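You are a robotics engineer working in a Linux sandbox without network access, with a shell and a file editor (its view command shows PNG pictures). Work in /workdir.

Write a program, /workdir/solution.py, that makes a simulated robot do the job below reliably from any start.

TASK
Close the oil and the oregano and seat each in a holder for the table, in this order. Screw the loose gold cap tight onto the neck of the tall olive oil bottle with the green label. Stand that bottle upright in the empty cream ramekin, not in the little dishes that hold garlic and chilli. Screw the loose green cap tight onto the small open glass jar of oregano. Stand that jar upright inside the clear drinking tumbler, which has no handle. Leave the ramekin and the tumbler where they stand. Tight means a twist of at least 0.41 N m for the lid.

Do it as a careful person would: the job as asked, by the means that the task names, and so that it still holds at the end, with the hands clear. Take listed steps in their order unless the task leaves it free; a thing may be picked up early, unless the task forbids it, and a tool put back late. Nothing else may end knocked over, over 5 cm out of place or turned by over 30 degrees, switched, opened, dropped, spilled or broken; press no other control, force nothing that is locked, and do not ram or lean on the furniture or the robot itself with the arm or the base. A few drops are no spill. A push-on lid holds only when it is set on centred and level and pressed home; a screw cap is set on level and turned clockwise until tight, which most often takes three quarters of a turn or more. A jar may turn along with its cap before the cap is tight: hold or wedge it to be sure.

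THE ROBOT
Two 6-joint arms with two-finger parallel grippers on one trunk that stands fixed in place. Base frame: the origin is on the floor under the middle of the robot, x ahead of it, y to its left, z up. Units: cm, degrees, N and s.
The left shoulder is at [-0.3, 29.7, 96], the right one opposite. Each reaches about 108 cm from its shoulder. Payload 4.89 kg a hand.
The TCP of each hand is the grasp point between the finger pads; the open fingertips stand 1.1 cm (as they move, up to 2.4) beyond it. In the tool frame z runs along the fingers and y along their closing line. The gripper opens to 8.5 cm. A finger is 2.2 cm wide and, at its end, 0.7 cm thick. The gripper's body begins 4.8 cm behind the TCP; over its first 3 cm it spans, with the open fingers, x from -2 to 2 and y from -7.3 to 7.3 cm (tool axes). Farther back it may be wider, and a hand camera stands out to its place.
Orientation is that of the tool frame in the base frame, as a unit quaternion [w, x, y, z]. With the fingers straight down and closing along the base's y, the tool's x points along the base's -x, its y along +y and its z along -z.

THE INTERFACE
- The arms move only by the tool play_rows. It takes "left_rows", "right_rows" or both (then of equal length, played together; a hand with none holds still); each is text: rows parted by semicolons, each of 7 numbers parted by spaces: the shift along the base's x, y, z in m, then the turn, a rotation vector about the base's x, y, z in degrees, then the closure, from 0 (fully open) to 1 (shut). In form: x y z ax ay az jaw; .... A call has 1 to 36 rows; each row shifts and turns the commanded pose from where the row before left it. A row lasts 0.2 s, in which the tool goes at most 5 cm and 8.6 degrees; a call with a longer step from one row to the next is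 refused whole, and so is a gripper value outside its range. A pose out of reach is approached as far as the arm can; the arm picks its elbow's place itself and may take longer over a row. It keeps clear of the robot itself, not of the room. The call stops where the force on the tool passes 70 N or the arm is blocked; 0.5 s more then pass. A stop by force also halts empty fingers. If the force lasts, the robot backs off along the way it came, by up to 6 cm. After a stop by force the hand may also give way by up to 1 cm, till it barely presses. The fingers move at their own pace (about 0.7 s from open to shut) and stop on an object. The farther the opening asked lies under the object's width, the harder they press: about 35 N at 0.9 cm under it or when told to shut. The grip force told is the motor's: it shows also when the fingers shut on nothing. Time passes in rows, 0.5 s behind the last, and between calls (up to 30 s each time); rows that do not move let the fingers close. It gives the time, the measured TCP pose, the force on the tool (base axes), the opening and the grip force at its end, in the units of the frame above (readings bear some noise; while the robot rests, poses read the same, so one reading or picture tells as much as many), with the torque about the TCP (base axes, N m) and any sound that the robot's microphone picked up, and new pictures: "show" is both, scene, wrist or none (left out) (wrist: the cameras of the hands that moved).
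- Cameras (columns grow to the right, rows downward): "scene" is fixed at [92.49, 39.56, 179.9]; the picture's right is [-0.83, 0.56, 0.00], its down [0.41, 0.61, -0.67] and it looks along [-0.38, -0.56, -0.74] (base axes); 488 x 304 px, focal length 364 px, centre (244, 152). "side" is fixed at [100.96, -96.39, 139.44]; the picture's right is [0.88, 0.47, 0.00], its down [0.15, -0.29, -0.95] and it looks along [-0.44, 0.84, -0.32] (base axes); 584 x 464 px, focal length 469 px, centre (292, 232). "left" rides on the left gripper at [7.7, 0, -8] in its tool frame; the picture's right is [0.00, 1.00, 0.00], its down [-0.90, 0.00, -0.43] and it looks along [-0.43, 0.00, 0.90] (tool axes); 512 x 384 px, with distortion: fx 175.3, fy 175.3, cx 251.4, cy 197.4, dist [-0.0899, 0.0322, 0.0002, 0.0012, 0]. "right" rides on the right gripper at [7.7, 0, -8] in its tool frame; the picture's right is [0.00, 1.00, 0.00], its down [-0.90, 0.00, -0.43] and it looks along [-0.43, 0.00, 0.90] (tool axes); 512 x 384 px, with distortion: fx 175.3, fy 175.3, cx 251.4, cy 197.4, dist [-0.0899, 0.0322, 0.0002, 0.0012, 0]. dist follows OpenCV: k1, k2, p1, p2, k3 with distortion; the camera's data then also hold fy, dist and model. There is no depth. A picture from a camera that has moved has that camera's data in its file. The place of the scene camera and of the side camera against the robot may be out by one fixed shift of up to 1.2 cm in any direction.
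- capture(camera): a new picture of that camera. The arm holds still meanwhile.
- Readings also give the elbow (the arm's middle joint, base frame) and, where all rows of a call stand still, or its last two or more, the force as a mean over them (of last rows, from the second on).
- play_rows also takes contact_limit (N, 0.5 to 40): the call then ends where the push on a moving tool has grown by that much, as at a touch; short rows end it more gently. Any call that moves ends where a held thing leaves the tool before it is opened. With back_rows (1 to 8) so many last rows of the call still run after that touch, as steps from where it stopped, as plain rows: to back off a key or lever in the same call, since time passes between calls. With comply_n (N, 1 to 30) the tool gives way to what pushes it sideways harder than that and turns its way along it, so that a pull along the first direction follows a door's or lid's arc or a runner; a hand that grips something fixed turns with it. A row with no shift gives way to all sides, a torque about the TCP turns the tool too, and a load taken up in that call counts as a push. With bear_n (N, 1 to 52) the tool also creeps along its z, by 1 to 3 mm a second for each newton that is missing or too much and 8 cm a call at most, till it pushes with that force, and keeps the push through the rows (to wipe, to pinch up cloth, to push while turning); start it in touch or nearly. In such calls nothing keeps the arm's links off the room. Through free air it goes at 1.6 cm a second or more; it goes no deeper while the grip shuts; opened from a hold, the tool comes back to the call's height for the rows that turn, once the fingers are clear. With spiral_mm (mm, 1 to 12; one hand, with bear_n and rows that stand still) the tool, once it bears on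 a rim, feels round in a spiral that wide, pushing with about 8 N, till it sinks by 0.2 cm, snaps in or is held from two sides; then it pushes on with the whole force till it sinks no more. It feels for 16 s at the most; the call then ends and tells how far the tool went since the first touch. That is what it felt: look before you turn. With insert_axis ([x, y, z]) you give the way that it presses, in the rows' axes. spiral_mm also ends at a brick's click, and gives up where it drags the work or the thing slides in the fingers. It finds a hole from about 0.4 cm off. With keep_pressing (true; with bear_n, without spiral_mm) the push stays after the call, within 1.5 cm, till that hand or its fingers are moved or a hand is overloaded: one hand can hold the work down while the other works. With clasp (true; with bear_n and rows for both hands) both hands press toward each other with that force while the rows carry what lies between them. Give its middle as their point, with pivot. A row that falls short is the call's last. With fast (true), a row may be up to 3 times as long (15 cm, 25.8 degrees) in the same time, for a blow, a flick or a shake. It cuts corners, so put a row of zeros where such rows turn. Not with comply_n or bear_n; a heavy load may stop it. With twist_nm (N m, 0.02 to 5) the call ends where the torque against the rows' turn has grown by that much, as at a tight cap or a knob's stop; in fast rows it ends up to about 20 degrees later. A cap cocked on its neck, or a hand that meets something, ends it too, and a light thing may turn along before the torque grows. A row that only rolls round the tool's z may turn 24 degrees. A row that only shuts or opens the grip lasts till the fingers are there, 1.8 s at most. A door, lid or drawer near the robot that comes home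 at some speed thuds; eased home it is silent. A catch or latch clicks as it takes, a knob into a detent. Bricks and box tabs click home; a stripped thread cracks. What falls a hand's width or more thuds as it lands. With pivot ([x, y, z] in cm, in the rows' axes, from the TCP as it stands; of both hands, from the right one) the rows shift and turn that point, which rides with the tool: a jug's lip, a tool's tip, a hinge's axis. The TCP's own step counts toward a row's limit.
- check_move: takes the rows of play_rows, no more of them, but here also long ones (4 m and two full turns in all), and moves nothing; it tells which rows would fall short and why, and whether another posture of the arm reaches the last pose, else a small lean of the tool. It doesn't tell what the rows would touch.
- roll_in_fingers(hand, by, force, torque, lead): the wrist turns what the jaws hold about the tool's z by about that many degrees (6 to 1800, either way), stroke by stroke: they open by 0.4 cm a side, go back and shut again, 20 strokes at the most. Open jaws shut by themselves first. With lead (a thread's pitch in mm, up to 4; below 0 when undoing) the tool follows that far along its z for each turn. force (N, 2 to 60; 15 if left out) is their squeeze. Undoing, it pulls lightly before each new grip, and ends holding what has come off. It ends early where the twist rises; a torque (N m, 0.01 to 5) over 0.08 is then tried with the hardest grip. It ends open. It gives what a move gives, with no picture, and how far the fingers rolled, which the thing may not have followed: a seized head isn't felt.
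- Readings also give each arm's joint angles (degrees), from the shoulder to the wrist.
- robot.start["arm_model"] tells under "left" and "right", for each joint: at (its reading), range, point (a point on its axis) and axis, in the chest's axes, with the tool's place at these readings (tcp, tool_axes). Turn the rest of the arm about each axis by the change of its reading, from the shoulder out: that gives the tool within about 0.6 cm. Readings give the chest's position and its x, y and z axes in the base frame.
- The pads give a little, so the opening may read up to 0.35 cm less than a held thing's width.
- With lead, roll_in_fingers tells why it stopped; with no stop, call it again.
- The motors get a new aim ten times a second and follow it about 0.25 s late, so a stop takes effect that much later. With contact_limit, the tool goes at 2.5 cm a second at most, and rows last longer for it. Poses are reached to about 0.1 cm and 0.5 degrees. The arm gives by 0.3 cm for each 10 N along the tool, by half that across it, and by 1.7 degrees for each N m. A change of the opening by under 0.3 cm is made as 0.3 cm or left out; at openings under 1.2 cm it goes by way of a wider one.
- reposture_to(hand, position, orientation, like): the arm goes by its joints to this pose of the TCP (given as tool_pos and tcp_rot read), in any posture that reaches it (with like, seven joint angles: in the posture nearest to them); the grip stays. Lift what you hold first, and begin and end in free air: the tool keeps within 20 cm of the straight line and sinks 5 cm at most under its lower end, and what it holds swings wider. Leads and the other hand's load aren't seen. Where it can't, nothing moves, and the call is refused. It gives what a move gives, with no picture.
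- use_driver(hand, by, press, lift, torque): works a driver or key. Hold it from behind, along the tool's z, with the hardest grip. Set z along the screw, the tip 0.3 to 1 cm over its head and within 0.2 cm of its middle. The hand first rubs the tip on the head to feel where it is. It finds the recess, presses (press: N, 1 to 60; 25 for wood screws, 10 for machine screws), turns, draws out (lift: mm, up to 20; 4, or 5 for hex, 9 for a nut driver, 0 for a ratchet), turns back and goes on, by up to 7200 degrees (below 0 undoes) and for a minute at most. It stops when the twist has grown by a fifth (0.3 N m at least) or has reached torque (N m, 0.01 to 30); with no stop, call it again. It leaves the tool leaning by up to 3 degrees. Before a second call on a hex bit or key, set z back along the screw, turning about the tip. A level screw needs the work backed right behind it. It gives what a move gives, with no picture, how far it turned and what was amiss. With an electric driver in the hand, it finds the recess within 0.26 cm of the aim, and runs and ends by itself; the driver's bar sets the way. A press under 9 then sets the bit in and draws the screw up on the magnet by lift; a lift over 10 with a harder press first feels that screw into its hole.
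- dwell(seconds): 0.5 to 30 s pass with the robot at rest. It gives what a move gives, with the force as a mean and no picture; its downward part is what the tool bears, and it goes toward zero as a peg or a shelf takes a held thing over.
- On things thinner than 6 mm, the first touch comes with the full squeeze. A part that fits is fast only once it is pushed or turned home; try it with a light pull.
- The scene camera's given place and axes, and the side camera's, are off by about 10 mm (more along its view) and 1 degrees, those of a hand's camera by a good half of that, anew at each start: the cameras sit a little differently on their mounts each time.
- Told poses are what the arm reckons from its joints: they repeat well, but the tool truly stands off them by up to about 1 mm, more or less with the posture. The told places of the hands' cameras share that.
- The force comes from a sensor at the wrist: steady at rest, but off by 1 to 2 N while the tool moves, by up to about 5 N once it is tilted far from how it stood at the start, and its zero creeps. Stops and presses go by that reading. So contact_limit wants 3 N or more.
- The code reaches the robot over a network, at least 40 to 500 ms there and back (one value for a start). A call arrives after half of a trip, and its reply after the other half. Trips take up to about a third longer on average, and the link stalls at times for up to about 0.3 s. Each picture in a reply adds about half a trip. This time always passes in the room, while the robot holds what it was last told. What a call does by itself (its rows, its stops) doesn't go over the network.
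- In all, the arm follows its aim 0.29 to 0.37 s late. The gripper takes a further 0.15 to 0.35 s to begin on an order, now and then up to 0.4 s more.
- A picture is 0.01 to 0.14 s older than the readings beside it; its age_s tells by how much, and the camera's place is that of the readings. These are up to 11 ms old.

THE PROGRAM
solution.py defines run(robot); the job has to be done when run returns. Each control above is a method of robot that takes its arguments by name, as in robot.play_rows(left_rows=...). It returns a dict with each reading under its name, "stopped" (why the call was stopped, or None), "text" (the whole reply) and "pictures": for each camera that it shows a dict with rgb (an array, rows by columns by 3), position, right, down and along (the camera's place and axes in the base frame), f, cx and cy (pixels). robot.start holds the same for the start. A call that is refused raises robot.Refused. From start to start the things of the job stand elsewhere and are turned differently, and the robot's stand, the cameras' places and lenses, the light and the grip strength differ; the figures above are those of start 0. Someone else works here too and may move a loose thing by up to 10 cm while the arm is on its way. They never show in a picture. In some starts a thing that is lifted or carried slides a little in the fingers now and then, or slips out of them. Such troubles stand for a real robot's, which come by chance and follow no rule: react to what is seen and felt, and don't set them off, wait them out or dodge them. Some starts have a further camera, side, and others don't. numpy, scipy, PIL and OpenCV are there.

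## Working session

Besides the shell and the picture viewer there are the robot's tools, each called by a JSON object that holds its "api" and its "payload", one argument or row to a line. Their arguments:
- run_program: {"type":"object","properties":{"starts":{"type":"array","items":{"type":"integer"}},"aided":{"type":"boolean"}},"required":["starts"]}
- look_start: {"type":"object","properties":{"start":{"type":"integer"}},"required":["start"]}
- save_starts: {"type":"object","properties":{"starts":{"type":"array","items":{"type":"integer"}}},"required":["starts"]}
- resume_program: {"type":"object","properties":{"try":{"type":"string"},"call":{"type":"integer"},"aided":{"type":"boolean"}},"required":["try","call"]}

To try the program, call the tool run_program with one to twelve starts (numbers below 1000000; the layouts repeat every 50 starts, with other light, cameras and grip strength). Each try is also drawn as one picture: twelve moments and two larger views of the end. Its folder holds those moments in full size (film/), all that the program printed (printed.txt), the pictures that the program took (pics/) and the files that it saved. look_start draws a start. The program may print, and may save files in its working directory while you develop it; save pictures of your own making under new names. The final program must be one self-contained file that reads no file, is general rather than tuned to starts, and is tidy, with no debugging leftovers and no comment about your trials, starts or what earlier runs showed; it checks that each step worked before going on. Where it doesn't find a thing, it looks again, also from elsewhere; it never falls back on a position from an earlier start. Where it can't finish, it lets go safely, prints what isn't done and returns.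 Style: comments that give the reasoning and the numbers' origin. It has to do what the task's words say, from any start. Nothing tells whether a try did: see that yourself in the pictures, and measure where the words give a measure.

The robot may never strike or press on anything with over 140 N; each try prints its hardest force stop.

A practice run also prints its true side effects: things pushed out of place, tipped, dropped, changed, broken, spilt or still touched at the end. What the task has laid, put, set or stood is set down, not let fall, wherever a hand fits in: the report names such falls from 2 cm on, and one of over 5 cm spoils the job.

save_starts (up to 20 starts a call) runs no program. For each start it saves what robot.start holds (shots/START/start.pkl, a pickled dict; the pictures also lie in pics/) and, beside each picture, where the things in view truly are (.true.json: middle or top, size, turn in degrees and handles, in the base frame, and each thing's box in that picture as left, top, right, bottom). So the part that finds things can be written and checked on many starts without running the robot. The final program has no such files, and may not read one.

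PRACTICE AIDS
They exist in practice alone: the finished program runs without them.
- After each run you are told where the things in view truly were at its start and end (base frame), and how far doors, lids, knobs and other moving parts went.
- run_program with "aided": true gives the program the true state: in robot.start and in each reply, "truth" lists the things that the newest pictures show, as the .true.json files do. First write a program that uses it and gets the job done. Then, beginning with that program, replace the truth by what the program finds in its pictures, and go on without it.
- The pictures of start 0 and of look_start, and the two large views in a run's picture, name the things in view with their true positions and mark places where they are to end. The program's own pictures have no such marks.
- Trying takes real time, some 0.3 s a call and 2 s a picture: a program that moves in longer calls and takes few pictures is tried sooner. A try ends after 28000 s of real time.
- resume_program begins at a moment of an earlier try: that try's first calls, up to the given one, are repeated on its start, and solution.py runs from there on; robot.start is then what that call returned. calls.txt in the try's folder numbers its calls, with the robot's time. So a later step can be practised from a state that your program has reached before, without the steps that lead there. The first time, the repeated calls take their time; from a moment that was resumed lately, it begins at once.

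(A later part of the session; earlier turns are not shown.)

```bash
cd /workdir; cat src/p7*.py
```

```text
# ---------------------------------------------------------------- picking and placing

class Hands:
    """Takes things, carries them and sets them down."""

    def __init__(self, rig, planner, eyes, things):
        self.rig, self.planner, self.eyes, self.things = rig, planner, eyes, things

    def load(self, hand):
        return next((thing for thing in self.things.values() if thing.hand == hand), None)

    def holds(self, thing):
        return self.rig.gap(thing.hand) > thing.grip.width - 0.6

    def check_hold(self, thing):
        if not self.holds(thing):
            raise Trouble(f"the {thing.name} has slipped out")

    def make_way(self, hand):
        """Send the other hand to rest, unless it is holding something."""
        if not self.load(OTHER[hand]):
            self.eyes.rest(OTHER[hand])

    def take(self, thing, grip, goal=None, views=None):
        """Grip a thing, in a way that also lets the hand hold it at `goal`; `views` have located it already."""
        rig, planner, eyes, hand = self.rig, self.planner, self.eyes, grip.hand
        self.make_way(hand)
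        rig.set_gap(hand, grip.opening)
        for _ in range(3):
            if not (views and eyes.confirm(thing, views + eyes.look_at(hand, thing.middle, [thing], [0]))):
                views = eyes.locate(thing, hand)
            margin = planner.lane(thing, grip) if goal is None else planner.both_lanes(thing, grip, goal)
            start = planner.travel(hand, (backed(grasp, LANE) for grasp in roomy(planner.grasps(thing, grip), margin)))
            foot, axes = thing.pose
            # It may have been moved while the hand was on its way.
            if eyes.confirm(thing, views + [eyes.look(hand)]):
                break
            views = None
        else:
            raise Trouble(f"the {thing.name} does not stay at its place")
        change = thing.pose[1] @ axes.T
        start = thing.foot + change @ (start[0] - foot), change @ start[1]
        rig.place(hand, start)
        if rig.feel(hand, backed(start, -LANE), 6, step=0.5):
            rig.move(hand, start, step=1.5)
            raise Trouble(f"the {hand} hand met something on its way to the {thing.name}")
        rig.place(hand, backed(start, -LANE))
        self.shut_on(thing, grip)

    def shut_on(self, thing, grip):
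        """Shut the fingers on the thing and check its width."""
        hand, thing.grip = grip.hand, grip
        gap = self.rig.set_gap(hand, 0)
        tcp, frame = self.rig.pose(hand)
        # The pads push it to their middle.
        closing = unit(frame[:, 1] * [1, 1, 0])
        thing.put(shifted(thing.pose, closing * (closing @ (tcp - thing.at(grip.height)))), hand)
        # The reading is good to 0.1; the bottle's body, 6 degrees askew, is 0.3 wider.
        if abs(gap - grip.width) > 0.4:
            self.release(thing)
            raise Trouble(f"the fingers closed to {gap:.1f} cm on the {thing.name}")

    def release(self, thing, height=0.0):
        """Leave a thing that rests at this height over the counter; the fingers draw straight back."""
        rig, hand, (foot, axes) = self.rig, thing.hand, thing.pose
        thing.put((foot, axes) if lies(axes) else (above(foot, height), righting(axes) @ axes))
        tool = rig.pose(hand)
        # The bottle may hang by its cap, and would then go along with a finger. So the hand
        # first hands over the weight (0.2 press with 13 N), and opens on its way further down.
        if thing.grip is HOIST["bottle"]:
            rig.move(hand, shifted(tool, -0.2 * UP), step=0.2)
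            tool = shifted(tool, -1.2 * UP)
        rig.set_gap(hand, thing.grip.opening)
        rig.move(hand, tool, backed(tool, LANE), step=1.5)

    def carry(self, thing, places, height, lift=LIFT, into=None, other_arm=None):
        """Bring a held thing to `height` over the first of the places where it can be let go."""
        rig, planner, hand = self.rig, self.planner, thing.hand
        if thing.lowest < lift - 0.2:
            rig.move(hand, shifted(rig.pose(hand), UP * (lift - thing.lowest)), step=1.2)
        self.check_hold(thing)
        gauge = planner.gauge(hand, [thing, into], thing.grip.opening, other_arm)

        def options():
            for foot in places:
                # The right hand turns no more than it must; the left one ends with its wrist free.
                first = 0 if hand == RIGHT else rig.arms[LEFT].easy_yaw(foot) - bearing(rig.pose(LEFT)[1][:, 2])
                yield from (thing.tool_for(foot, first + yaw) for yaw in sorted(range(-180, 180, 15), key=abs))

        def margin(pose):
            return planner.margin(hand, [pose, shifted(pose, UP * height), backed(pose, LANE)], gauge)
        # A bottle that slides down onto the counter takes its 6 N off the hand, and must not be dragged on.
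        limit = 4.5 if thing.grip is HOLD["bottle"] else None
        planner.travel(hand, (shifted(pose, UP * height) for pose in roomy(options(), margin)), 2.5, limit)
        self.check_hold(thing)

    def lower(self, thing, foot):
        """Let a held thing down toward `foot` till it touches; returns how high over it that was."""
        rig, hand = self.rig, thing.hand
        rig.place(hand, thing.tool_for(np.r_[foot[:2], thing.foot[2]]))
        rig.feel(hand, thing.tool_for(foot - 2 * UP), 4)  # a light thing may have slid up by over 1
        self.check_hold(thing)
        return thing.foot[2] - foot[2]

    def set_down(self, thing, places):
        """Carry a held thing to one of these places on the counter and leave it there, upright."""
        self.carry(thing, places, HOVER if thing.foot[2] > COUNTER + 2 else LIFT)
        if self.lower(thing, above(thing.foot, 0)) > HOVER + 0.3:
            raise Trouble(f"the {thing.name} met something above the counter")
        self.release(thing)

    def caught(self):
        """Whether the held cap is over the held neck: then, and only then, a push aside meets force.

        Of the 0.7 from side to side, 0.25 is play, and the two arms resist the rest with about 5 N.
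        """
        rig, forces = self.rig, []
        # Lifted by 0.35 the cap no longer presses, so that friction on the rim cannot pass for a catch.
        middle, across = shifted(rig.pose(RIGHT), 0.35 * UP), rig.pose(LEFT)[1][:, 1]
        for side in (-0.35, 0.35):
            rig.move(RIGHT, shifted(middle, side * across), step=0.4)
            forces.append(across @ rig.state["right_force"])
        rig.move(RIGHT, middle, shifted(middle, -0.3 * UP), step=0.4)
        return forces[0] - forces[1] > 2.5

    def insert(self, thing, foot, into, is_in):
        """Let a held thing down from over a rim to its seat at `foot`; `is_in` tells whether it got past the rim."""
        rig, hand = self.rig, thing.hand
        hover = rig.pose(hand)
        self.lower(thing, foot)
        if is_in():
            return
        # The ramekin leaves 0.3 of play and a cap less: feel round on the rim. The tumbler would tip.
        if into.name != "tumbler":
            rig.play({hand: [rig.pose(hand)] * 4}, bear_n=9, spiral_mm=6, insert_axis=[0, 0, -1])
            self.check_hold(thing)
            # A search that ends in the seat may end leaning on its side.
            rig.move(hand, thing.tool_for(np.r_[foot[:2], thing.foot[2]]), step=0.4)
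            if is_in():
                return
        rig.move(hand, hover, step=0.8)
        raise Trouble(f"the {thing.name} stopped on the rim of the {into.name}")

    def lay(self, thing):
        """Let a held thing straight down till it touches, and leave it there as it is."""
        self.rig.feel(thing.hand, shifted(self.rig.pose(thing.hand), -UP * (thing.lowest + 2)), 4)
        self.release(thing)

    def room_to_raise(self, jar, pose):
        """The margin with which the hand could stand the jar up if it lay at this pose."""
        planner, now = self.planner, (jar.pose, jar.hand)
        jar.put(pose)
        room = best_margin(planner.grasps(jar, RAISE), planner.both_lanes(jar, RAISE, planner.spots(jar, jar.foot)[0]))
        jar.put(*now)
        return room

    def turn_round(self, jar):
        """Lay the fallen jar in a free place with its cap toward the arm, which can then lean back over it."""
        rig, planner = self.rig, self.planner
        self.take(jar, RAISE)
        rig.move(RIGHT, shifted(rig.pose(RIGHT), UP * LIFT), step=1.2)
        (tcp, frame), middle, gauge = rig.pose(RIGHT), jar.middle, planner.gauge(RIGHT, gap=RAISE.opening)

        def options():
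            for spot, aside in itertools.product(planner.spots(jar, middle), (0, 30, -30, 60, -60, 90, -90)):
                change = turn(UP * (rig.arms[RIGHT].easy_yaw(spot) + aside - bearing(jar.foot - middle)))
                yield np.r_[spot[:2], middle[2]] + change @ (tcp - middle), change @ frame

        def margin(pose):
            room = planner.margin(RIGHT, [pose, backed(pose, LANE)], gauge)
            return room if room < TIGHT else min(room, self.room_to_raise(jar, jar.pose_with(shifted(pose, -UP * LIFT))))
        planner.travel(RIGHT, roomy(options(), margin), 2.5)
        self.check_hold(jar)
        self.lay(jar)

    def set_up(self, jar):
        """Stand the fallen jar upright again."""
        if self.room_to_raise(jar, jar.pose) < 1.0:
            self.turn_round(jar)
        spots = self.planner.spots(jar, jar.foot)
        self.take(jar, RAISE, spots[0])
        self.set_down(jar, spots)

    def let_go(self):
        """Set down whatever the hands hold, and take them clear."""
        for hand in (RIGHT, LEFT):
            thing = self.load(hand)
            # What is held high may be over a rim, and goes to a free place first.
            if thing and self.holds(thing) and thing.lowest > LIFT + 0.3 and not lies(thing.pose[1]):
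                with contextlib.suppress(Trouble):
                    self.set_down(thing, self.planner.spots(thing, thing.foot))
            if self.load(hand) and self.holds(thing):
                self.lay(thing)
            elif self.load(hand):
                thing.put((above(thing.foot, 0), np.eye(3)))
            self.eyes.rest(hand)


# ---------------------------------------------------------------- the job

class Job:
    """The four steps, each of which can be taken up again after trouble."""

    TWIST = 0.55  # N m: a third more than the 0.41 asked for, as the wrist's reading is off by 0.05
    SEATED, HOME = 0.7, 0.35  # a cap's top over the mouth: as it rests on the thread, and when tight
    HALF_THREAD = 135  # degrees: a cap that jams before half of its three quarters of a turn is cocked
    FLOORS = {"ramekin": 0.8, "tumbler": 1.2}  # how high over the counter a holder's floor lies
    ATTEMPTS = 6  # for each step

    def __init__(self, robot):
        self.rig = Rig(robot)
        self.things = {name: Thing(name, self.rig) for name in SHAPES}
        self.planner = Planner(self.rig, self.things)
        self.eyes = Eyes(self.rig, self.planner, self.things)
        self.hands = Hands(self.rig, self.planner, self.eyes, self.things)
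        self.sets = [[self.things[name] for name in names]
                     for names in (("bottle", "gold cap", "ramekin"), ("jar", "green cap", "tumbler"))]

    # ------------------------------------------------------------ making room

    def screwing_poses(self, vessel):
        """Upright tool poses on the cap of a vessel, those nearest the hand's present yaw first."""
        now = bearing(-self.rig.pose(RIGHT)[1][:, 0])
        tcp = vessel.at(vessel.mouth + self.SEATED + 0.6)  # the pads cover all but 0.2 of the cap
        return [(tcp, top_frame(now + yaw)) for yaw in sorted(range(-180, 180, 15), key=abs)]

    def screwing_margin(self, vessel, left_arm):
        """A margin for those poses: the wrist swings 35 degrees either way, and the cap comes from above."""
        # On the jar the hands are only 1 apart, which will do, as both are exactly where they are told.
        gauge = self.planner.gauge(RIGHT, [vessel], 5.5, left_arm - [0, 0, 0, 0.9])
        return lambda pose: self.planner.margin(
            RIGHT, [shifted(pose, 3 * UP)] + [(pose[0], turn(UP * a) @ pose[1]) for a in (0, -35, 35)], gauge)

    def vice(self, vessel, cap):
        """The margin of the left hand's grip on the vessel, and that arm's bulk at the grip and before it."""
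        arm = self.rig.arms[LEFT]
        lane = self.planner.lane(vessel, HOLD[vessel.name], [cap], self.planner.at_rest(RIGHT))
        hold = next(roomy(self.planner.grasps(vessel, HOLD[vessel.name]), lane), None)
        if hold is None:
            return BLOCKED, None, None
        joints = arm.solve(hold)
        return lane(hold), arm.spheres(joints, HOLD[vessel.name].width), arm.spheres(
            arm.solve(backed(hold, LANE), joints), OPEN)

    def working_room(self, vessel, cap, foot):
        """The margin with which both hands could close the vessel if it stood at `foot`."""
        planner, arms, stood = self.planner, self.rig.arms, vessel.pose
        if arms[RIGHT].solve((above(foot, vessel.mouth + 6), top_frame(20))) is None:
            return BLOCKED
        if dist(foot, vessel.foot) > 0.1:
            vessel.put((foot, turn(UP * arms[LEFT].easy_yaw(foot))))  # on its way it can be turned to suit
        room, left_arm, _ = self.vice(vessel, cap)
        if room >= TIGHT:
            room = min(room, best_margin(self.screwing_poses(vessel), self.screwing_margin(vessel, left_arm)))
        if room >= TIGHT:
            lane = planner.lane(cap, MOVE[cap.name], [], planner.at_rest(LEFT))
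            room = min(room, best_margin(planner.grasps(cap, MOVE[cap.name]), lane))
        vessel.put(stood)
        return room

    def bring(self, vessel, cap):
        """See that the vessel stands where both hands have room to work on it."""
        if self.working_room(vessel, cap, vessel.foot) >= 1.0:
            return
        spot = next(roomy(self.planner.spots(vessel, vessel.foot), lambda foot: self.working_room(vessel, cap, foot)), None)
        if spot is None:
            raise Trouble(f"there is no room to work on the {vessel.name}")
        self.hands.take(vessel, MOVE[vessel.name], spot)
        self.hands.set_down(vessel, [spot])

    def fetch(self, cap, vessel):
        """Take the cap, which often lies where the left arm will be, and rest it on the counter aside of that."""
        self.hands.take(cap, MOVE[cap.name], vessel.at(vessel.mouth))
        _, holding, coming = self.vice(vessel, cap)
        if holding is None:
            raise Trouble(f"there is no room to hold the {vessel.name}")
        self.hands.carry(cap, [cap.foot] + self.planner.spots(cap, cap.foot), LIFT,
                         other_arm=np.vstack([holding, coming]) + [0, 0, 0, 1])
        self.hands.lower(cap, above(cap.foot, 0))
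        cap.put((above(cap.foot, 0), cap.pose[1]), RIGHT)  # the touch tells how far it has slid in the fingers

    # ------------------------------------------------------------ closing

    def note_cap(self, vessel, cap, on):
        """Keep book: on its vessel the cap is part of that one's outline, and no thing of its own."""
        vessel.shape = SHAPES[vessel.name]
        if on:
            vessel.shape = vessel.shape.capped(cap.shape, vessel.mouth + self.HOME)
            self.things.pop(cap.name)
        else:
            self.things[cap.name] = cap

    def seat(self, cap, vessel):
        """Set the held cap on the mouth of the held vessel, and leave it there with the hand open."""
        hands, depth = self.hands, cap.shape.height - self.SEATED
        seat = vessel.at(vessel.mouth - depth)
        hands.carry(cap, [seat], depth + HOVER, into=vessel)
        # The height alone would not tell: rim and seat are 1.2 apart, and a cap may slide up in the fingers.
        hands.insert(cap, seat, vessel, lambda: cap.foot[2] < seat[2] + depth - 0.25 and hands.caught())
        # Let go, the cap levels itself on the thread.
        self.rig.set_gap(RIGHT, cap.grip.width + 1.2)
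        self.note_cap(vessel, cap, on=True)

    def roll(self, by, torque):
        """Turn the cap stroke by stroke; returns by how much, and whether the twist rose to `torque`."""
        reply = self.rig.call("roll_in_fingers", hand=RIGHT, by=by, force=20, torque=torque, lead=math.copysign(3, by))
        self.rig.closure[RIGHT] = 1 - self.rig.gap(RIGHT) / OPEN
        return abs(reply["fingers rolled"]), "torque" in (reply["stopped"] or "")

    def tighten(self, cap, vessel):
        """Screw the seated cap on, and try it with a pull. One that did not take ends in the hand again."""
        rig = self.rig
        pose = next(roomy(self.screwing_poses(vessel), self.screwing_margin(vessel, rig.spheres(LEFT))), None)
        if pose is None:
            raise Trouble(f"there is no room to turn the {cap.name}")
        if dist(rig.pose(RIGHT)[0], pose[0]) > 1.5 or np.linalg.norm(turn_between(rig.pose(RIGHT)[1], pose[1])) > 4:
            rig.set_gap(RIGHT, cap.grip.opening)
            rig.move(RIGHT, backed(rig.pose(RIGHT), 3.5), step=1.5)
            self.planner.travel(RIGHT, [shifted(pose, 3 * UP)], step=2.5)
        rig.place(RIGHT, pose)

        rolled, stopped = self.roll(720, self.TWIST)
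        tight = stopped and rolled >= self.HALF_THREAD
        if stopped and not tight:
            self.roll(-rolled - 30, self.TWIST)
        if rig.set_gap(RIGHT, 0) < cap.grip.width - 0.6:
            self.note_cap(vessel, cap, on=False)
            raise Trouble(f"the {cap.name} has fallen off")
        cap.put((vessel.at(vessel.mouth + self.SEATED - cap.shape.height), np.eye(3)), RIGHT)
        # The arms give 0.4 under 8 N, so a cap that holds stops this pull halfway.
        if rig.feel(RIGHT, shifted(rig.pose(RIGHT), 1.2 * UP), 8, step=0.12):
            vessel.tight = tight
            rig.set_gap(RIGHT, cap.grip.opening)
        else:
            self.note_cap(vessel, cap, on=False)
        rig.move(RIGHT, shifted(rig.pose(RIGHT), 3 * UP), step=1.5)

    def close(self, vessel, cap):
        views = None
        if cap.name in self.things:
            self.bring(vessel, cap)
        if vessel.name == "jar":
            # Its glass shows best from above, so the right hand looks at it for the left one.
            self.hands.make_way(RIGHT)
            views = self.eyes.locate(vessel, RIGHT)
        if cap.name in self.things:
            self.fetch(cap, vessel)
        self.hands.take(vessel, HOLD[vessel.name], views=views)
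        for _ in range(3):
            if cap.name in self.things:
                self.seat(cap, vessel)
            self.tighten(cap, vessel)
            if vessel.tight:
                return
        raise Trouble(f"the {cap.name} does not come tight")

    # ------------------------------------------------------------ standing in the holders

    def stand(self, vessel, holder):
        """Stand the closed vessel in its holder."""
        hands, eyes = self.hands, self.eyes
        hand, floor, rim = HOIST[vessel.name].hand, self.FLOORS[holder.name], holder.shape.height
        eyes.rest(RIGHT)
        if lies(vessel.pose[1]):
            hands.set_up(vessel)
        elif hand == LEFT and dist(vessel.foot, holder.foot) > 25:
            # Across the counter the left hand cannot reach as high as the neck: bring the bottle near first.
            if not vessel.hand:
                hands.take(vessel, MOVE[vessel.name])
            hands.set_down(vessel, self.planner.spots(vessel, holder.foot))
        elif vessel.hand:
            hands.release(vessel)
        hands.make_way(hand)
        eyes.locate(holder, hand)
        hands.take(vessel, HOIST[vessel.name], above(holder.foot, floor))
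        hands.carry(vessel, [above(holder.foot, floor)], vessel.grip.lift - floor, vessel.grip.lift, holder)
        # From above, the camera sees the rim round the load; the left one's view is blocked by its hand.
        if hand == RIGHT and not eyes.confirm(holder, [eyes.look(RIGHT)]):
            raise Trouble(f"the {holder.name} is not under the {vessel.name}")
        hands.insert(vessel, above(holder.foot, floor), holder, lambda: vessel.foot[2] < COUNTER + (floor + rim) / 2)
        hands.release(vessel, floor)
        self.check_stands(vessel, holder)
        if vessel.loose:
            raise Trouble(f"the {vessel.name} is not seen upright in the {holder.name}")

    def check_stands(self, vessel, holder):
        """Look whether the vessel, closed and upright, stands in the holder, and note it if so."""
        hand = HOIST[vessel.name].hand
        views = self.eyes.look_at(hand, holder.at(vessel.shape.height / 2), [vessel, holder])
        # The vessel has at most 1.3 of play; beside the holder it would be 5 or more from its middle.
        vessel.put((above(holder.foot, self.FLOORS[holder.name]), vessel.pose[1]))
        if self.eyes.confirm(vessel, views, 1.6) and self.eyes.sees_round(holder, views):
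            vessel.loose = holder.loose = False

    # ------------------------------------------------------------ the whole

    def undone(self):
        """The steps that remain, in their order."""
        steps = []
        for vessel, cap, holder in self.sets:
            steps += [f"screwing the {cap.name} onto the {vessel.name}"] * (not vessel.tight)
            steps += [f"standing the {vessel.name} in the {holder.name}"] * vessel.loose
        return steps

    def work(self):
        """Do what remains, beginning with a fresh look at the counter."""
        if self.eyes.rounds:
            self.hands.let_go()
            for vessel, _, holder in self.sets:
                # One that was lost over its holder may well have landed in it.
                if vessel.tight and vessel.loose and dist(vessel.foot[:2], holder.foot[:2]) < holder.shape.radius:
                    self.check_stands(vessel, holder)
                    self.hands.let_go()
        if self.undone():
            self.eyes.survey()
        for vessel, cap, holder in self.sets:
            if not vessel.tight:
                self.close(vessel, cap)
            if vessel.loose:
                self.stand(vessel, holder)

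    def do(self):
        failures = collections.Counter()
        while self.undone() and failures[self.undone()[0]] < self.ATTEMPTS:
            try:
                self.work()
            except Trouble as trouble:
                failures[self.undone()[0]] += 1
                print(f"Trouble in {self.undone()[0]}: {trouble}.")
        for _ in range(2):
            try:
                self.hands.let_go()
                break
            except Trouble as trouble:
                print(f"Trouble in letting go: {trouble}.")
        undone = self.undone()
        print("Not done: " + "; ".join(undone) if undone else "Both are closed and stand in their holders.")


def run(robot):
    Job(robot).do()
```

```bash
cd /workdir; cat src/p1*.py src/p4*.py src/p6*.py
```

```text
"""Cap the oil bottle and the oregano jar, and stand them in the ramekin and the tumbler.

The left hand is the vice: held level, it grips the bottle and then the jar from the side.
The right hand works from above: it fetches the caps, screws them on and carries the jar.
Everything is found with the two hand cameras, whose mounts are calibrated on the spot.
Lengths are in cm and angles in degrees, in the base frame, unless a comment says otherwise.
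A pose is a pair: a point and a matrix whose columns are the axes.
"""
import collections
import contextlib
import itertools
import math
import typing

import cv2
import numpy as np
from scipy import ndimage
from scipy.optimize import least_squares
from scipy.sparse import csgraph
from scipy.spatial.transform import Rotation

LEFT, RIGHT = "left", "right"
OTHER = {LEFT: RIGHT, RIGHT: LEFT}
UP = np.array([0.0, 0.0, 1.0])
COUNTER = 91.4  # a standard 36-inch worktop
OPEN = 8.5  # the gripper's full opening


class Trouble(Exception):
    """A step did not go as planned."""


# ---------------------------------------------------------------- geometry

def unit(v):
    v = np.asarray(v, float)
    return v / (np.linalg.norm(v, axis=-1, keepdims=True) + 1e-12)


def dist(a, b):
    return float(np.linalg.norm(np.subtract(a, b)))


def heading(yaw):
    return np.array([math.cos(math.radians(yaw)), math.sin(math.radians(yaw)), 0.0])


def bearing(v):
    return math.degrees(math.atan2(v[1], v[0]))


def wrap(angle, period=360.0):
    return (angle + period / 2) % period - period / 2


def above(points, height):
    """The points at this height over the counter that have the x and y of the given ones."""
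    flat = np.asarray(points, float)[..., :2]
    return np.concatenate([flat, np.full(flat.shape[:-1] + (1,), COUNTER + height)], -1)


def ground_grid(x_range, y_range, step):
    """Points on the counter, as a map whose rows run along x and whose columns run along y."""
    return above(np.dstack(np.meshgrid(np.arange(*x_range, step), np.arange(*y_range, step), indexing="ij")), 0)


def turn(rotvec):
    return cv2.Rodrigues(np.radians(np.asarray(rotvec, float)))[0]


def turn_between(frame, goal):
    return np.degrees(cv2.Rodrigues(goal @ frame.T)[0].ravel())


def slant(axes):
    """The angle between a thing's own z and the vertical."""
    return math.degrees(math.acos(np.clip(axes[2, 2], -1, 1)))


def lies(axes):
    return slant(axes) > 45


def lying(yaw):
    """The axes of a thing on its side, with its top toward the heading yaw."""
    return turn([0, 0, yaw]) @ turn([0, 90, 0])


def righting(axes):
    """The least turn that stands a thing with these axes upright."""
    return turn(unit(np.cross(axes[:, 2], UP)) * slant(axes))


def top_frame(yaw, lean=0.0):
    """Fingers down and leaning toward the heading yaw, the camera behind them."""
    return turn([0, 0, yaw]) @ turn([0, -lean, 0]) @ np.diag([-1.0, 1.0, -1.0])


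def side_frame(yaw, dip=0.0):
    """Fingers along the heading yaw and dipping under the level, the camera on top."""
    return top_frame(yaw, 90.0 - dip) @ np.diag([-1.0, -1.0, 1.0])


def shifted(pose, shift):
    return pose[0] + shift, pose[1]


def backed(pose, distance):
    """The tool's pose drawn back along its fingers."""
    return shifted(pose, -distance * pose[1][:, 2])


def between(start, goal, share):
    return start[0] + (goal[0] - start[0]) * share, turn(turn_between(start[1], goal[1]) * share) @ start[1]


def stepped(poses, step, swing):
    """Poses along the straight ways through the given ones, at most `step` and `swing` apart."""
    path = [poses[0]]
    for start, goal in zip(poses, poses[1:]):
        count = max(dist(start[0], goal[0]) / step, np.linalg.norm(turn_between(start[1], goal[1])) / swing, 1)
        path += [between(start, goal, share) for share in np.linspace(0, 1, math.ceil(count) + 1)[1:]]
    return path


def tip_reach(gap):
    """How far the fingertips stand beyond the TCP: they swing on an arc, from 1.1 to 2.45."""
    return math.sqrt(5.7 ** 2 - (gap / 2 - 0.5) ** 2) - 3.2


# ---------------------------------------------------------------- the arms

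class Arm:
    """One arm's kinematics, from the model that the robot tells, and its bulk as spheres."""

    JOINTS = [0, 1, 3, 4, 5, 6]  # of the seven readings, the third belongs to no joint
    # Elbow up, with the wrist bent the one way for work from above and the other way for
    # work from the side.
    ABOVE, SIDE = [17, -15, 77, 62, 90, 18], [20, 10, 100, 20, -90, 0]

    def __init__(self, start, hand):
        model = start["arm_model"][hand]
        origin, chest = np.array(start["chest position"]), np.array(start["chest axes"])
        self.zero = np.array(model["at"])[self.JOINTS]
        self.limits = np.array(model["range"], float)[self.JOINTS]
        self.points = origin + np.array(model["point"])[self.JOINTS] @ chest
        self.axes = unit(np.array(model["axis"])[self.JOINTS] @ chest)
        self.tcp = origin + np.array(model["tcp"]) @ chest
        self.frame = Rotation.from_matrix((np.array(model["tool_axes"]) @ chest).T).as_matrix()
        self.posture = self.SIDE if hand == LEFT else self.ABOVE

    def chain(self, joints):
        """The tool's pose, and a point and the direction of each joint's axis."""
        rotation, shift, points, axes = np.eye(3), np.zeros(3), [], []
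        for point, axis, angle in zip(self.points, self.axes, joints - self.zero):
            points.append(rotation @ point + shift)
            axes.append(rotation @ axis)
            joint = turn(axis * angle)
            shift = shift + rotation @ (point - joint @ point)
            rotation = rotation @ joint
        return (rotation @ self.tcp + shift, rotation @ self.frame), np.array(points), np.array(axes)

    def solve(self, pose, near=None):
        """Joint angles for a pose, by damped Newton steps; None where it is out of reach."""
        joints = np.array(self.posture if near is None else near, float)
        for _ in range(25):
            (tcp, frame), points, axes = self.chain(joints)
            # 30 cm weigh as much as a radian.
            miss = np.r_[(pose[0] - tcp) / 30, cv2.Rodrigues(pose[1] @ frame.T)[0].ravel()]
            if np.abs(miss).max() < 2e-3:
                return joints
            jacobian = np.c_[np.cross(axes, tcp - points) / 30, axes].T
            step = jacobian.T @ np.linalg.solve(jacobian @ jacobian.T + 1e-4 * np.eye(6), miss)
            joints = np.clip(joints + np.degrees(step) * min(1, 0.5 / np.abs(step).max()), *self.limits.T)
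        return None

    def easy_yaw(self, point):
        """The heading of the hand at this point that leaves the wrist freest: along the arm."""
        return bearing(point - self.points[0]) + (10 if self.posture is self.SIDE else 0)

    def slack(self, joints):
        """Degrees left to the nearest joint limit, and to the wrist's dead points at 0 and 180."""
        bend = joints[4] * np.sign(self.posture[4])
        return min((joints - self.limits[:, 0]).min(), (self.limits[:, 1] - joints).min(), bend - 8, 172 - bend)

    def spheres(self, joints, gap):
        """Rows of x, y, z and radius. The hand's are traced from the other hand's pictures."""
        (tcp, frame), points, axes = self.chain(joints)
        half, tip = gap / 2, tip_reach(gap)
        finger = [(-0.55, half + 0.4, tip - 0.55, 0.65), (0.55, half + 0.4, tip - 0.55, 0.65),
                  (0, half + 0.6, tip - 2.3, 1.2), (0, half + 1.3, tip - 5.3, 2.2), (0, 3.4, -7, 2.4)]
        hand = np.array(finger + [(x, -y, z, r) for x, y, z, r in finger]
                        + [(0, 0, -7, 2.4), (0, 0, -10.5, 3.8), (-3.5, 0, -10.9, 2.2)]  # palm, cable box
                        + [(8, 0, -9.6, 3.2), (4.5, 0, -11, 2.5)]  # camera, bracket
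                        + [(0, 0, z, 4.3) for z in range(-14, -29, -4)])
        # The upper arm runs beside the forearm, in the plane of the shoulder.
        elbow = points[2] + axes[1] * (axes[1] @ (points[1] - points[2]))
        links = [(points[1], elbow, 6.5, 5), (points[2], points[3], 5.5, 8), (points[3], points[4], 5, 3),
                 (points[4], tcp - 24.2 * frame[:, 2], 4.5, 3)]
        return np.vstack([np.c_[tcp + hand[:, :3] @ frame.T, hand[:, 3]]]
                         + [np.c_[np.linspace(a, b, count), [radius] * count] for a, b, radius, count in links])


class Rig:
    """The robot's controls in terms of poses, and its latest readings."""

    def __init__(self, robot):
        self.robot, self.state = robot, dict(robot.start)
        self.arms = {hand: Arm(robot.start, hand) for hand in (LEFT, RIGHT)}
        self.closure = {LEFT: 0.0, RIGHT: 0.0}

    def call(self, control, **arguments):
        try:
            reply = getattr(self.robot, control)(**arguments)
        except self.robot.Refused as refusal:
            raise Trouble(f"{control} was refused: {refusal}") from refusal
        self.state.update(reply)
        return reply

    def pose(self, hand):
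        w, x, y, z = self.state[hand + "_tcp_rot"]
        return np.array(self.state[hand + "_tool_pos"], float), Rotation.from_quat([x, y, z, w]).as_matrix()

    def joints(self, hand):
        return np.array(self.state[hand + "_joint angles"], float)[Arm.JOINTS]

    def gap(self, hand):
        return float(np.clip(self.state[hand + "_finger_gap"], 0, OPEN))

    def spheres(self, hand):
        return self.arms[hand].spheres(self.joints(hand), self.gap(hand))

    def play(self, paths, **options):
        """Play equally long lists of poses, by hand; returns why it was stopped, or None."""
        rows = {hand: [" ".join(f"{v:.6f}" for v in (*(b[0] - a[0]) / 100, *turn_between(a[1], b[1]), self.closure[hand]))
                       for a, b in zip(path, path[1:])] for hand, path in paths.items()}
        for first in range(0, max(map(len, rows.values())), 36):
            texts = {hand + "_rows": ";".join(rows[hand][first:first + 36]) for hand in rows}
            stopped = self.call("play_rows", **texts, **options)["stopped"]
            if stopped:
                return stopped
        return None

    def move(self, hand, *poses, step=4.0, limit=None):
        """Go straight from pose to pose in free air; still rows keep the arm from cutting corners.

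        With a `limit` (N) it goes slowly, and stops where the force changes by that much.
        """
        path = [self.pose(hand)]
        for pose in poses:
            if dist(path[-1][0], pose[0]) > 0.01 or not np.allclose(path[-1][1], pose[1]):
                path += stepped([path[-1], pose], step, 2 * step)[1:] + [pose]
        stopped = self.play({hand: path + path[-1:]}, **({"contact_limit": limit} if limit else {}))
        if stopped:
            raise Trouble(f"the {hand} hand was stopped: {stopped}")
        if dist(self.pose(hand)[0], poses[-1][0]) > 1.0:
            raise Trouble(f"the {hand} hand fell short")

    def move_both(self, goals):
        """Both hands straight to their goals, in the same rows."""
        rows = max(len(stepped([self.pose(hand), goal], 4.5, 8)) for hand, goal in goals.items())
        paths = {hand: [between(self.pose(hand), goal, min(i / (rows - 1), 1)) for i in range(rows + 2)]
                 for hand, goal in goals.items()}
        stopped = self.play(paths)
        if stopped:
            raise Trouble(f"the hands were stopped: {stopped}")

    def place(self, hand, pose):
        """Go to a pose nearby, and take out what the first move leaves over."""
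        for _ in range(2):
            if dist(self.pose(hand)[0], pose[0]) > 0.06 or np.linalg.norm(turn_between(self.pose(hand)[1], pose[1])) > 0.5:
                self.move(hand, pose, step=1.5)

    def feel(self, hand, pose, limit, step=0.3):
        """Creep toward a pose until the push grows by `limit` N; returns whether it was stopped."""
        return bool(self.play({hand: stepped([self.pose(hand), pose], step, 2)}, contact_limit=limit))

    def set_gap(self, hand, gap):
        """Open or shut the fingers; returns the opening that they come to."""
        self.closure[hand] = float(np.clip(1 - gap / OPEN, 0, 1))
        self.play({hand: [self.pose(hand)] * 4})
        return self.gap(hand)

    def reposture(self, hand, pose, posture):
        joints = self.arms[hand].solve(pose, posture)
        x, y, z, w = Rotation.from_matrix(pose[1]).as_quat().tolist()
        self.call("reposture_to", hand=hand, position=pose[0].tolist(), orientation=[w, x, y, z],
                  like=np.insert(joints, 2, 0).tolist())

    def capture(self, hand):
        picture = self.call("capture", camera=hand)["pictures"][hand]
        return View(picture, hand, self.pose(hand), self.gap(hand), self.spheres(OTHER[hand]))


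# ---------------------------------------------------------------- finding things

class Eyes:
    """Finds the things with the hand cameras and keeps their poses up to date."""

    # Position, yaw and lean for the left hand, mirrored for the right: higher than the bottle,
    # and so that each part of the counter is seen from several sides.
    SURVEY = [((46, 15, 126), -10, 35), ((64, 15, 126), -35, 15), ((70, 24, 126), 0, 5),
              ((66, 32, 125), 50, 8), ((64, 45, 125), -60, 15), ((47, 45, 123), 10, 40)]
    SURE = 0.42  # true outlines score 0.5 to 0.8 from near by, chance ones up to 0.3
    ASTRAY = 13.0  # how far from its place a thing is sought that someone may have moved

    def __init__(self, rig, planner, things):
        self.rig, self.planner, self.things = rig, planner, things
        self.speckle, self.rounds = Speckle(), 0

    def look(self, hand):
        view = self.rig.capture(hand)
        self.speckle.correct([view])
        return view

    @staticmethod
    def _standing(shape, views, spots, count):
        """The upright poses on these spots that score best, no two of them alike."""
        turns = [turn(UP * yaw) for yaw in ((0, 30, 60) if shape.square else (0,))]
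        scores = np.array([shape.score(views, spots, axes, 1.4) for axes in turns])
        best = scores.max(0)
        for _ in range(count):
            i = best.argmax()
            yield spots[i], turns[scores[:, i].argmax()]
            best[np.linalg.norm(spots - spots[i], axis=1) < 3] = -1

    @staticmethod
    def _fallen(shape, views, spots, count):
        """The likeliest poses of the closed jar on its side: all headings are tried round each green spot."""
        spots = above(spots, shape.radius)
        green, turns = greenness(views, spots), [lying(yaw) for yaw in range(0, 360, 10)]
        for _ in range(count):
            apart = np.linalg.norm(spots - spots[green.argmax()], axis=1)
            feet = [spots[apart < 1.6] - (shape.height - 0.9) * axes[:, 2] for axes in turns]
            scores = np.array([shape.score(views, *poses, 1.4) for poses in zip(feet, turns)])
            t, i = np.unravel_index(scores.argmax(), scores.shape)
            yield feet[t][i], turns[t]
            green[apart < 4] = -1

    def candidates(self, thing, views, grid, taken):
        """The likeliest poses on a grid, the best first: merit, score of the outline alone, pose."""
        shape, spots, colour = thing.shape, grid.reshape(-1, 3), thing.name
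        for foot, radius in taken:
            spots = spots[np.linalg.norm(spots[:, :2] - foot[:2], axis=1) > radius + shape.radius - 2]
        # A small, plain outline has many chance rivals, which only the colour rules out.
        poses = list(self._standing(shape, views, spots, 12 if thing.name.endswith("cap") else 4))
        if thing.name == "jar" and thing.tight:
            poses += self._fallen(shape, views, spots, 3)
            colour = "green cap"
        fits = [shape.fit(views, pose, 0.6, 20) for pose in poses]
        found = [(score - 0.4 * wrong_colour(colour, views, pose, shape.height), score, pose) for score, pose in fits]
        return sorted(found, key=lambda entry: -entry[0])

    def _sweep(self):
        """Pictures of the whole counter from both hands; each round stands a little elsewhere."""
        rig, views = self.rig, []
        if rig.joints(LEFT)[4] < 0:
            rig.reposture(LEFT, (np.array([44.0, 40.0, 132.0]), top_frame(0)), Arm.ABOVE)
        change = (0, 1, -1)[self.rounds % 3]
        self.rounds += 1
        for (x, y, z), yaw, lean in self.SURVEY:
            goals = {hand: (np.array([x - 3.0 * abs(change), side * y, z]), top_frame(side * yaw + 15 * change, lean))
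                     for hand, side in ((LEFT, 1), (RIGHT, -1))}
            rig.move_both(goals)
            views += [rig.capture(LEFT), rig.capture(RIGHT)]
        rig.move_both({LEFT: (np.array([44.0, 40.0, 132.0]), top_frame(0)), RIGHT: REST[RIGHT]})
        rig.reposture(LEFT, REST[LEFT], Arm.SIDE)
        return views

    def survey(self):
        """Find all loose things anew. Both hands are empty and high when it starts."""
        views = self._sweep()
        self.speckle.start(views)
        edge = self.planner.edge = self.speckle.front_edge(views)
        taken = [(t.foot, t.shape.radius) for t in self.things.values() if not t.loose]
        doubtful = []
        # The things with the clearest outlines come first, and their places are then taken.
        for thing in [t for t in self.things.values() if t.loose]:
            grid = ground_grid((edge + thing.shape.radius, edge + 40), (-62, 62), 0.5)
            found = self.candidates(thing, views, grid, taken)
            thing.put(found[0][2])
            taken.append((thing.foot, thing.shape.radius))
            if thing.name == "bottle":
                for view in views:
                    view.hide(thing.shape, thing.pose)
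            if thing.name == "ramekin":
                others = [pose[0] for _, score, pose in found[1:] if score > 0.45]
                self.planner.dishes = [foot for foot in others if dist(foot, thing.foot) > 9]
            rivals = [pose for merit, _, pose in found[:3] if merit > found[0][0] - 0.1]
            if found[0][0] < 0.5 or len(rivals) > 1:
                doubtful.append((thing, rivals))
        for thing, rivals in doubtful:
            self.settle(thing, rivals)

    def settle(self, thing, rivals):
        """Find out by close looks at which of these poses the thing stands."""
        hand = LEFT if thing.shape.square else RIGHT
        for pose in rivals:
            thing.put(pose)
            with contextlib.suppress(Trouble):
                self.locate(thing, hand)
                self.rest(hand)
                return
        raise Trouble(f"the {thing.name} is not found")

    def rest(self, hand):
        if dist(self.rig.pose(hand)[0], REST[hand][0]) > 1:
            self.planner.travel(hand, [REST[hand]])

    def viewpoints(self, hand, target, subjects, aside, near):
        """Poses that look at a point, from `aside` of the arm's own direction and from `near` on."""
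        planner = self.planner
        yaw = self.rig.arms[hand].easy_yaw(target) + aside
        frame, tilts = (side_frame, (15, 30, 45)) if hand == LEFT else (top_frame, (15, 30, 45, 60, 0))
        options = sorted(itertools.product((0, 5, 10, 17, 25), (0, -20, 20, -40, 40, -70, 70), range(len(tilts))),
                         key=lambda o: o[0] + abs(o[1]) / 4 + 2 * o[2])
        gauge = planner.gauge(hand)
        cylinders, other_arm = planner.cylinders(hand, subjects), self.rig.spheres(OTHER[hand])

        def margin(pose):
            camera = pose[0] + pose[1] @ [7.7, 0, -8]
            sight = np.c_[np.linspace(camera, target + 3 * unit(camera - target), 12), np.linspace(0, 1.5, 12)]
            room = planner.margin(hand, [pose], gauge, planner.HEADROOM) - 1
            # A view that is partly blocked is a last resort.
            return room if planner.gaps(sight, cylinders, other_arm).min() > 0 else min(room, 1.0)
        return roomy((backed((target, frame(yaw + turned, tilts[tilt])), near + farther)
                      for farther, turned, tilt in options), margin)

    def look_at(self, hand, target, subjects, asides=(-35, 35), near=14.0):
        views = []
        for aside in asides:
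            self.planner.travel(hand, self.viewpoints(hand, target, subjects, aside, near))
            views.append(self.look(hand))
        return views

    def seek(self, thing, views):
        """Look for a loose thing round its last place; returns how far off it is, or None."""
        x, y, _ = thing.middle
        grid = ground_grid((x - self.ASTRAY, x + self.ASTRAY), (y - self.ASTRAY, y + self.ASTRAY), 0.35)
        taken = [(t.foot, t.shape.radius) for t in self.things.values() if t is not thing and not t.hand]
        merit, score, pose = self.candidates(thing, views, grid, taken)[0]
        if merit < self.SURE:
            return None
        off = dist(pose[0], thing.foot)
        # Two views leave the bottle's yaw uncertain by 10 degrees: the known pose stands unless it is clearly worse.
        known_score, known = thing.shape.fit(views, thing.pose, 0.4, 4)
        if off < 1 and known_score > score - 0.06:
            pose = known
        thing.put(pose)
        return off

    def locate(self, thing, hand):
        """Look closely at a standing thing, from more sides if need be, and follow it if it has moved."""
        for asides in ((-35, 35), (0, -70, 70), (-20, 20)):
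            views = self.look_at(hand, thing.middle, [thing], asides)
            off = self.seek(thing, views)
            if off is not None and off < 5:
                return views
        raise Trouble(f"the {thing.name} is not where it was seen")

    def confirm(self, thing, views, reach=0.6):
        """Whether the last view shows the thing at its place; if so, all the views refine that place."""
        _, pose = thing.shape.fit(views, thing.pose, reach, 10)
        # The two hands' cameras may disagree by 0.4.
        if thing.shape.fit(views[-1:], pose, 0.4)[0] < 0.8 * self.SURE:
            return False
        thing.put(pose)
        return True

    def sees_round(self, holder, views):
        """Whether the views show a filled holder at its place: its front scores 0.7, by chance up to 0.45."""
        return holder.shape.front().fit(views, holder.pose, 1.0)[0] > 0.55
```

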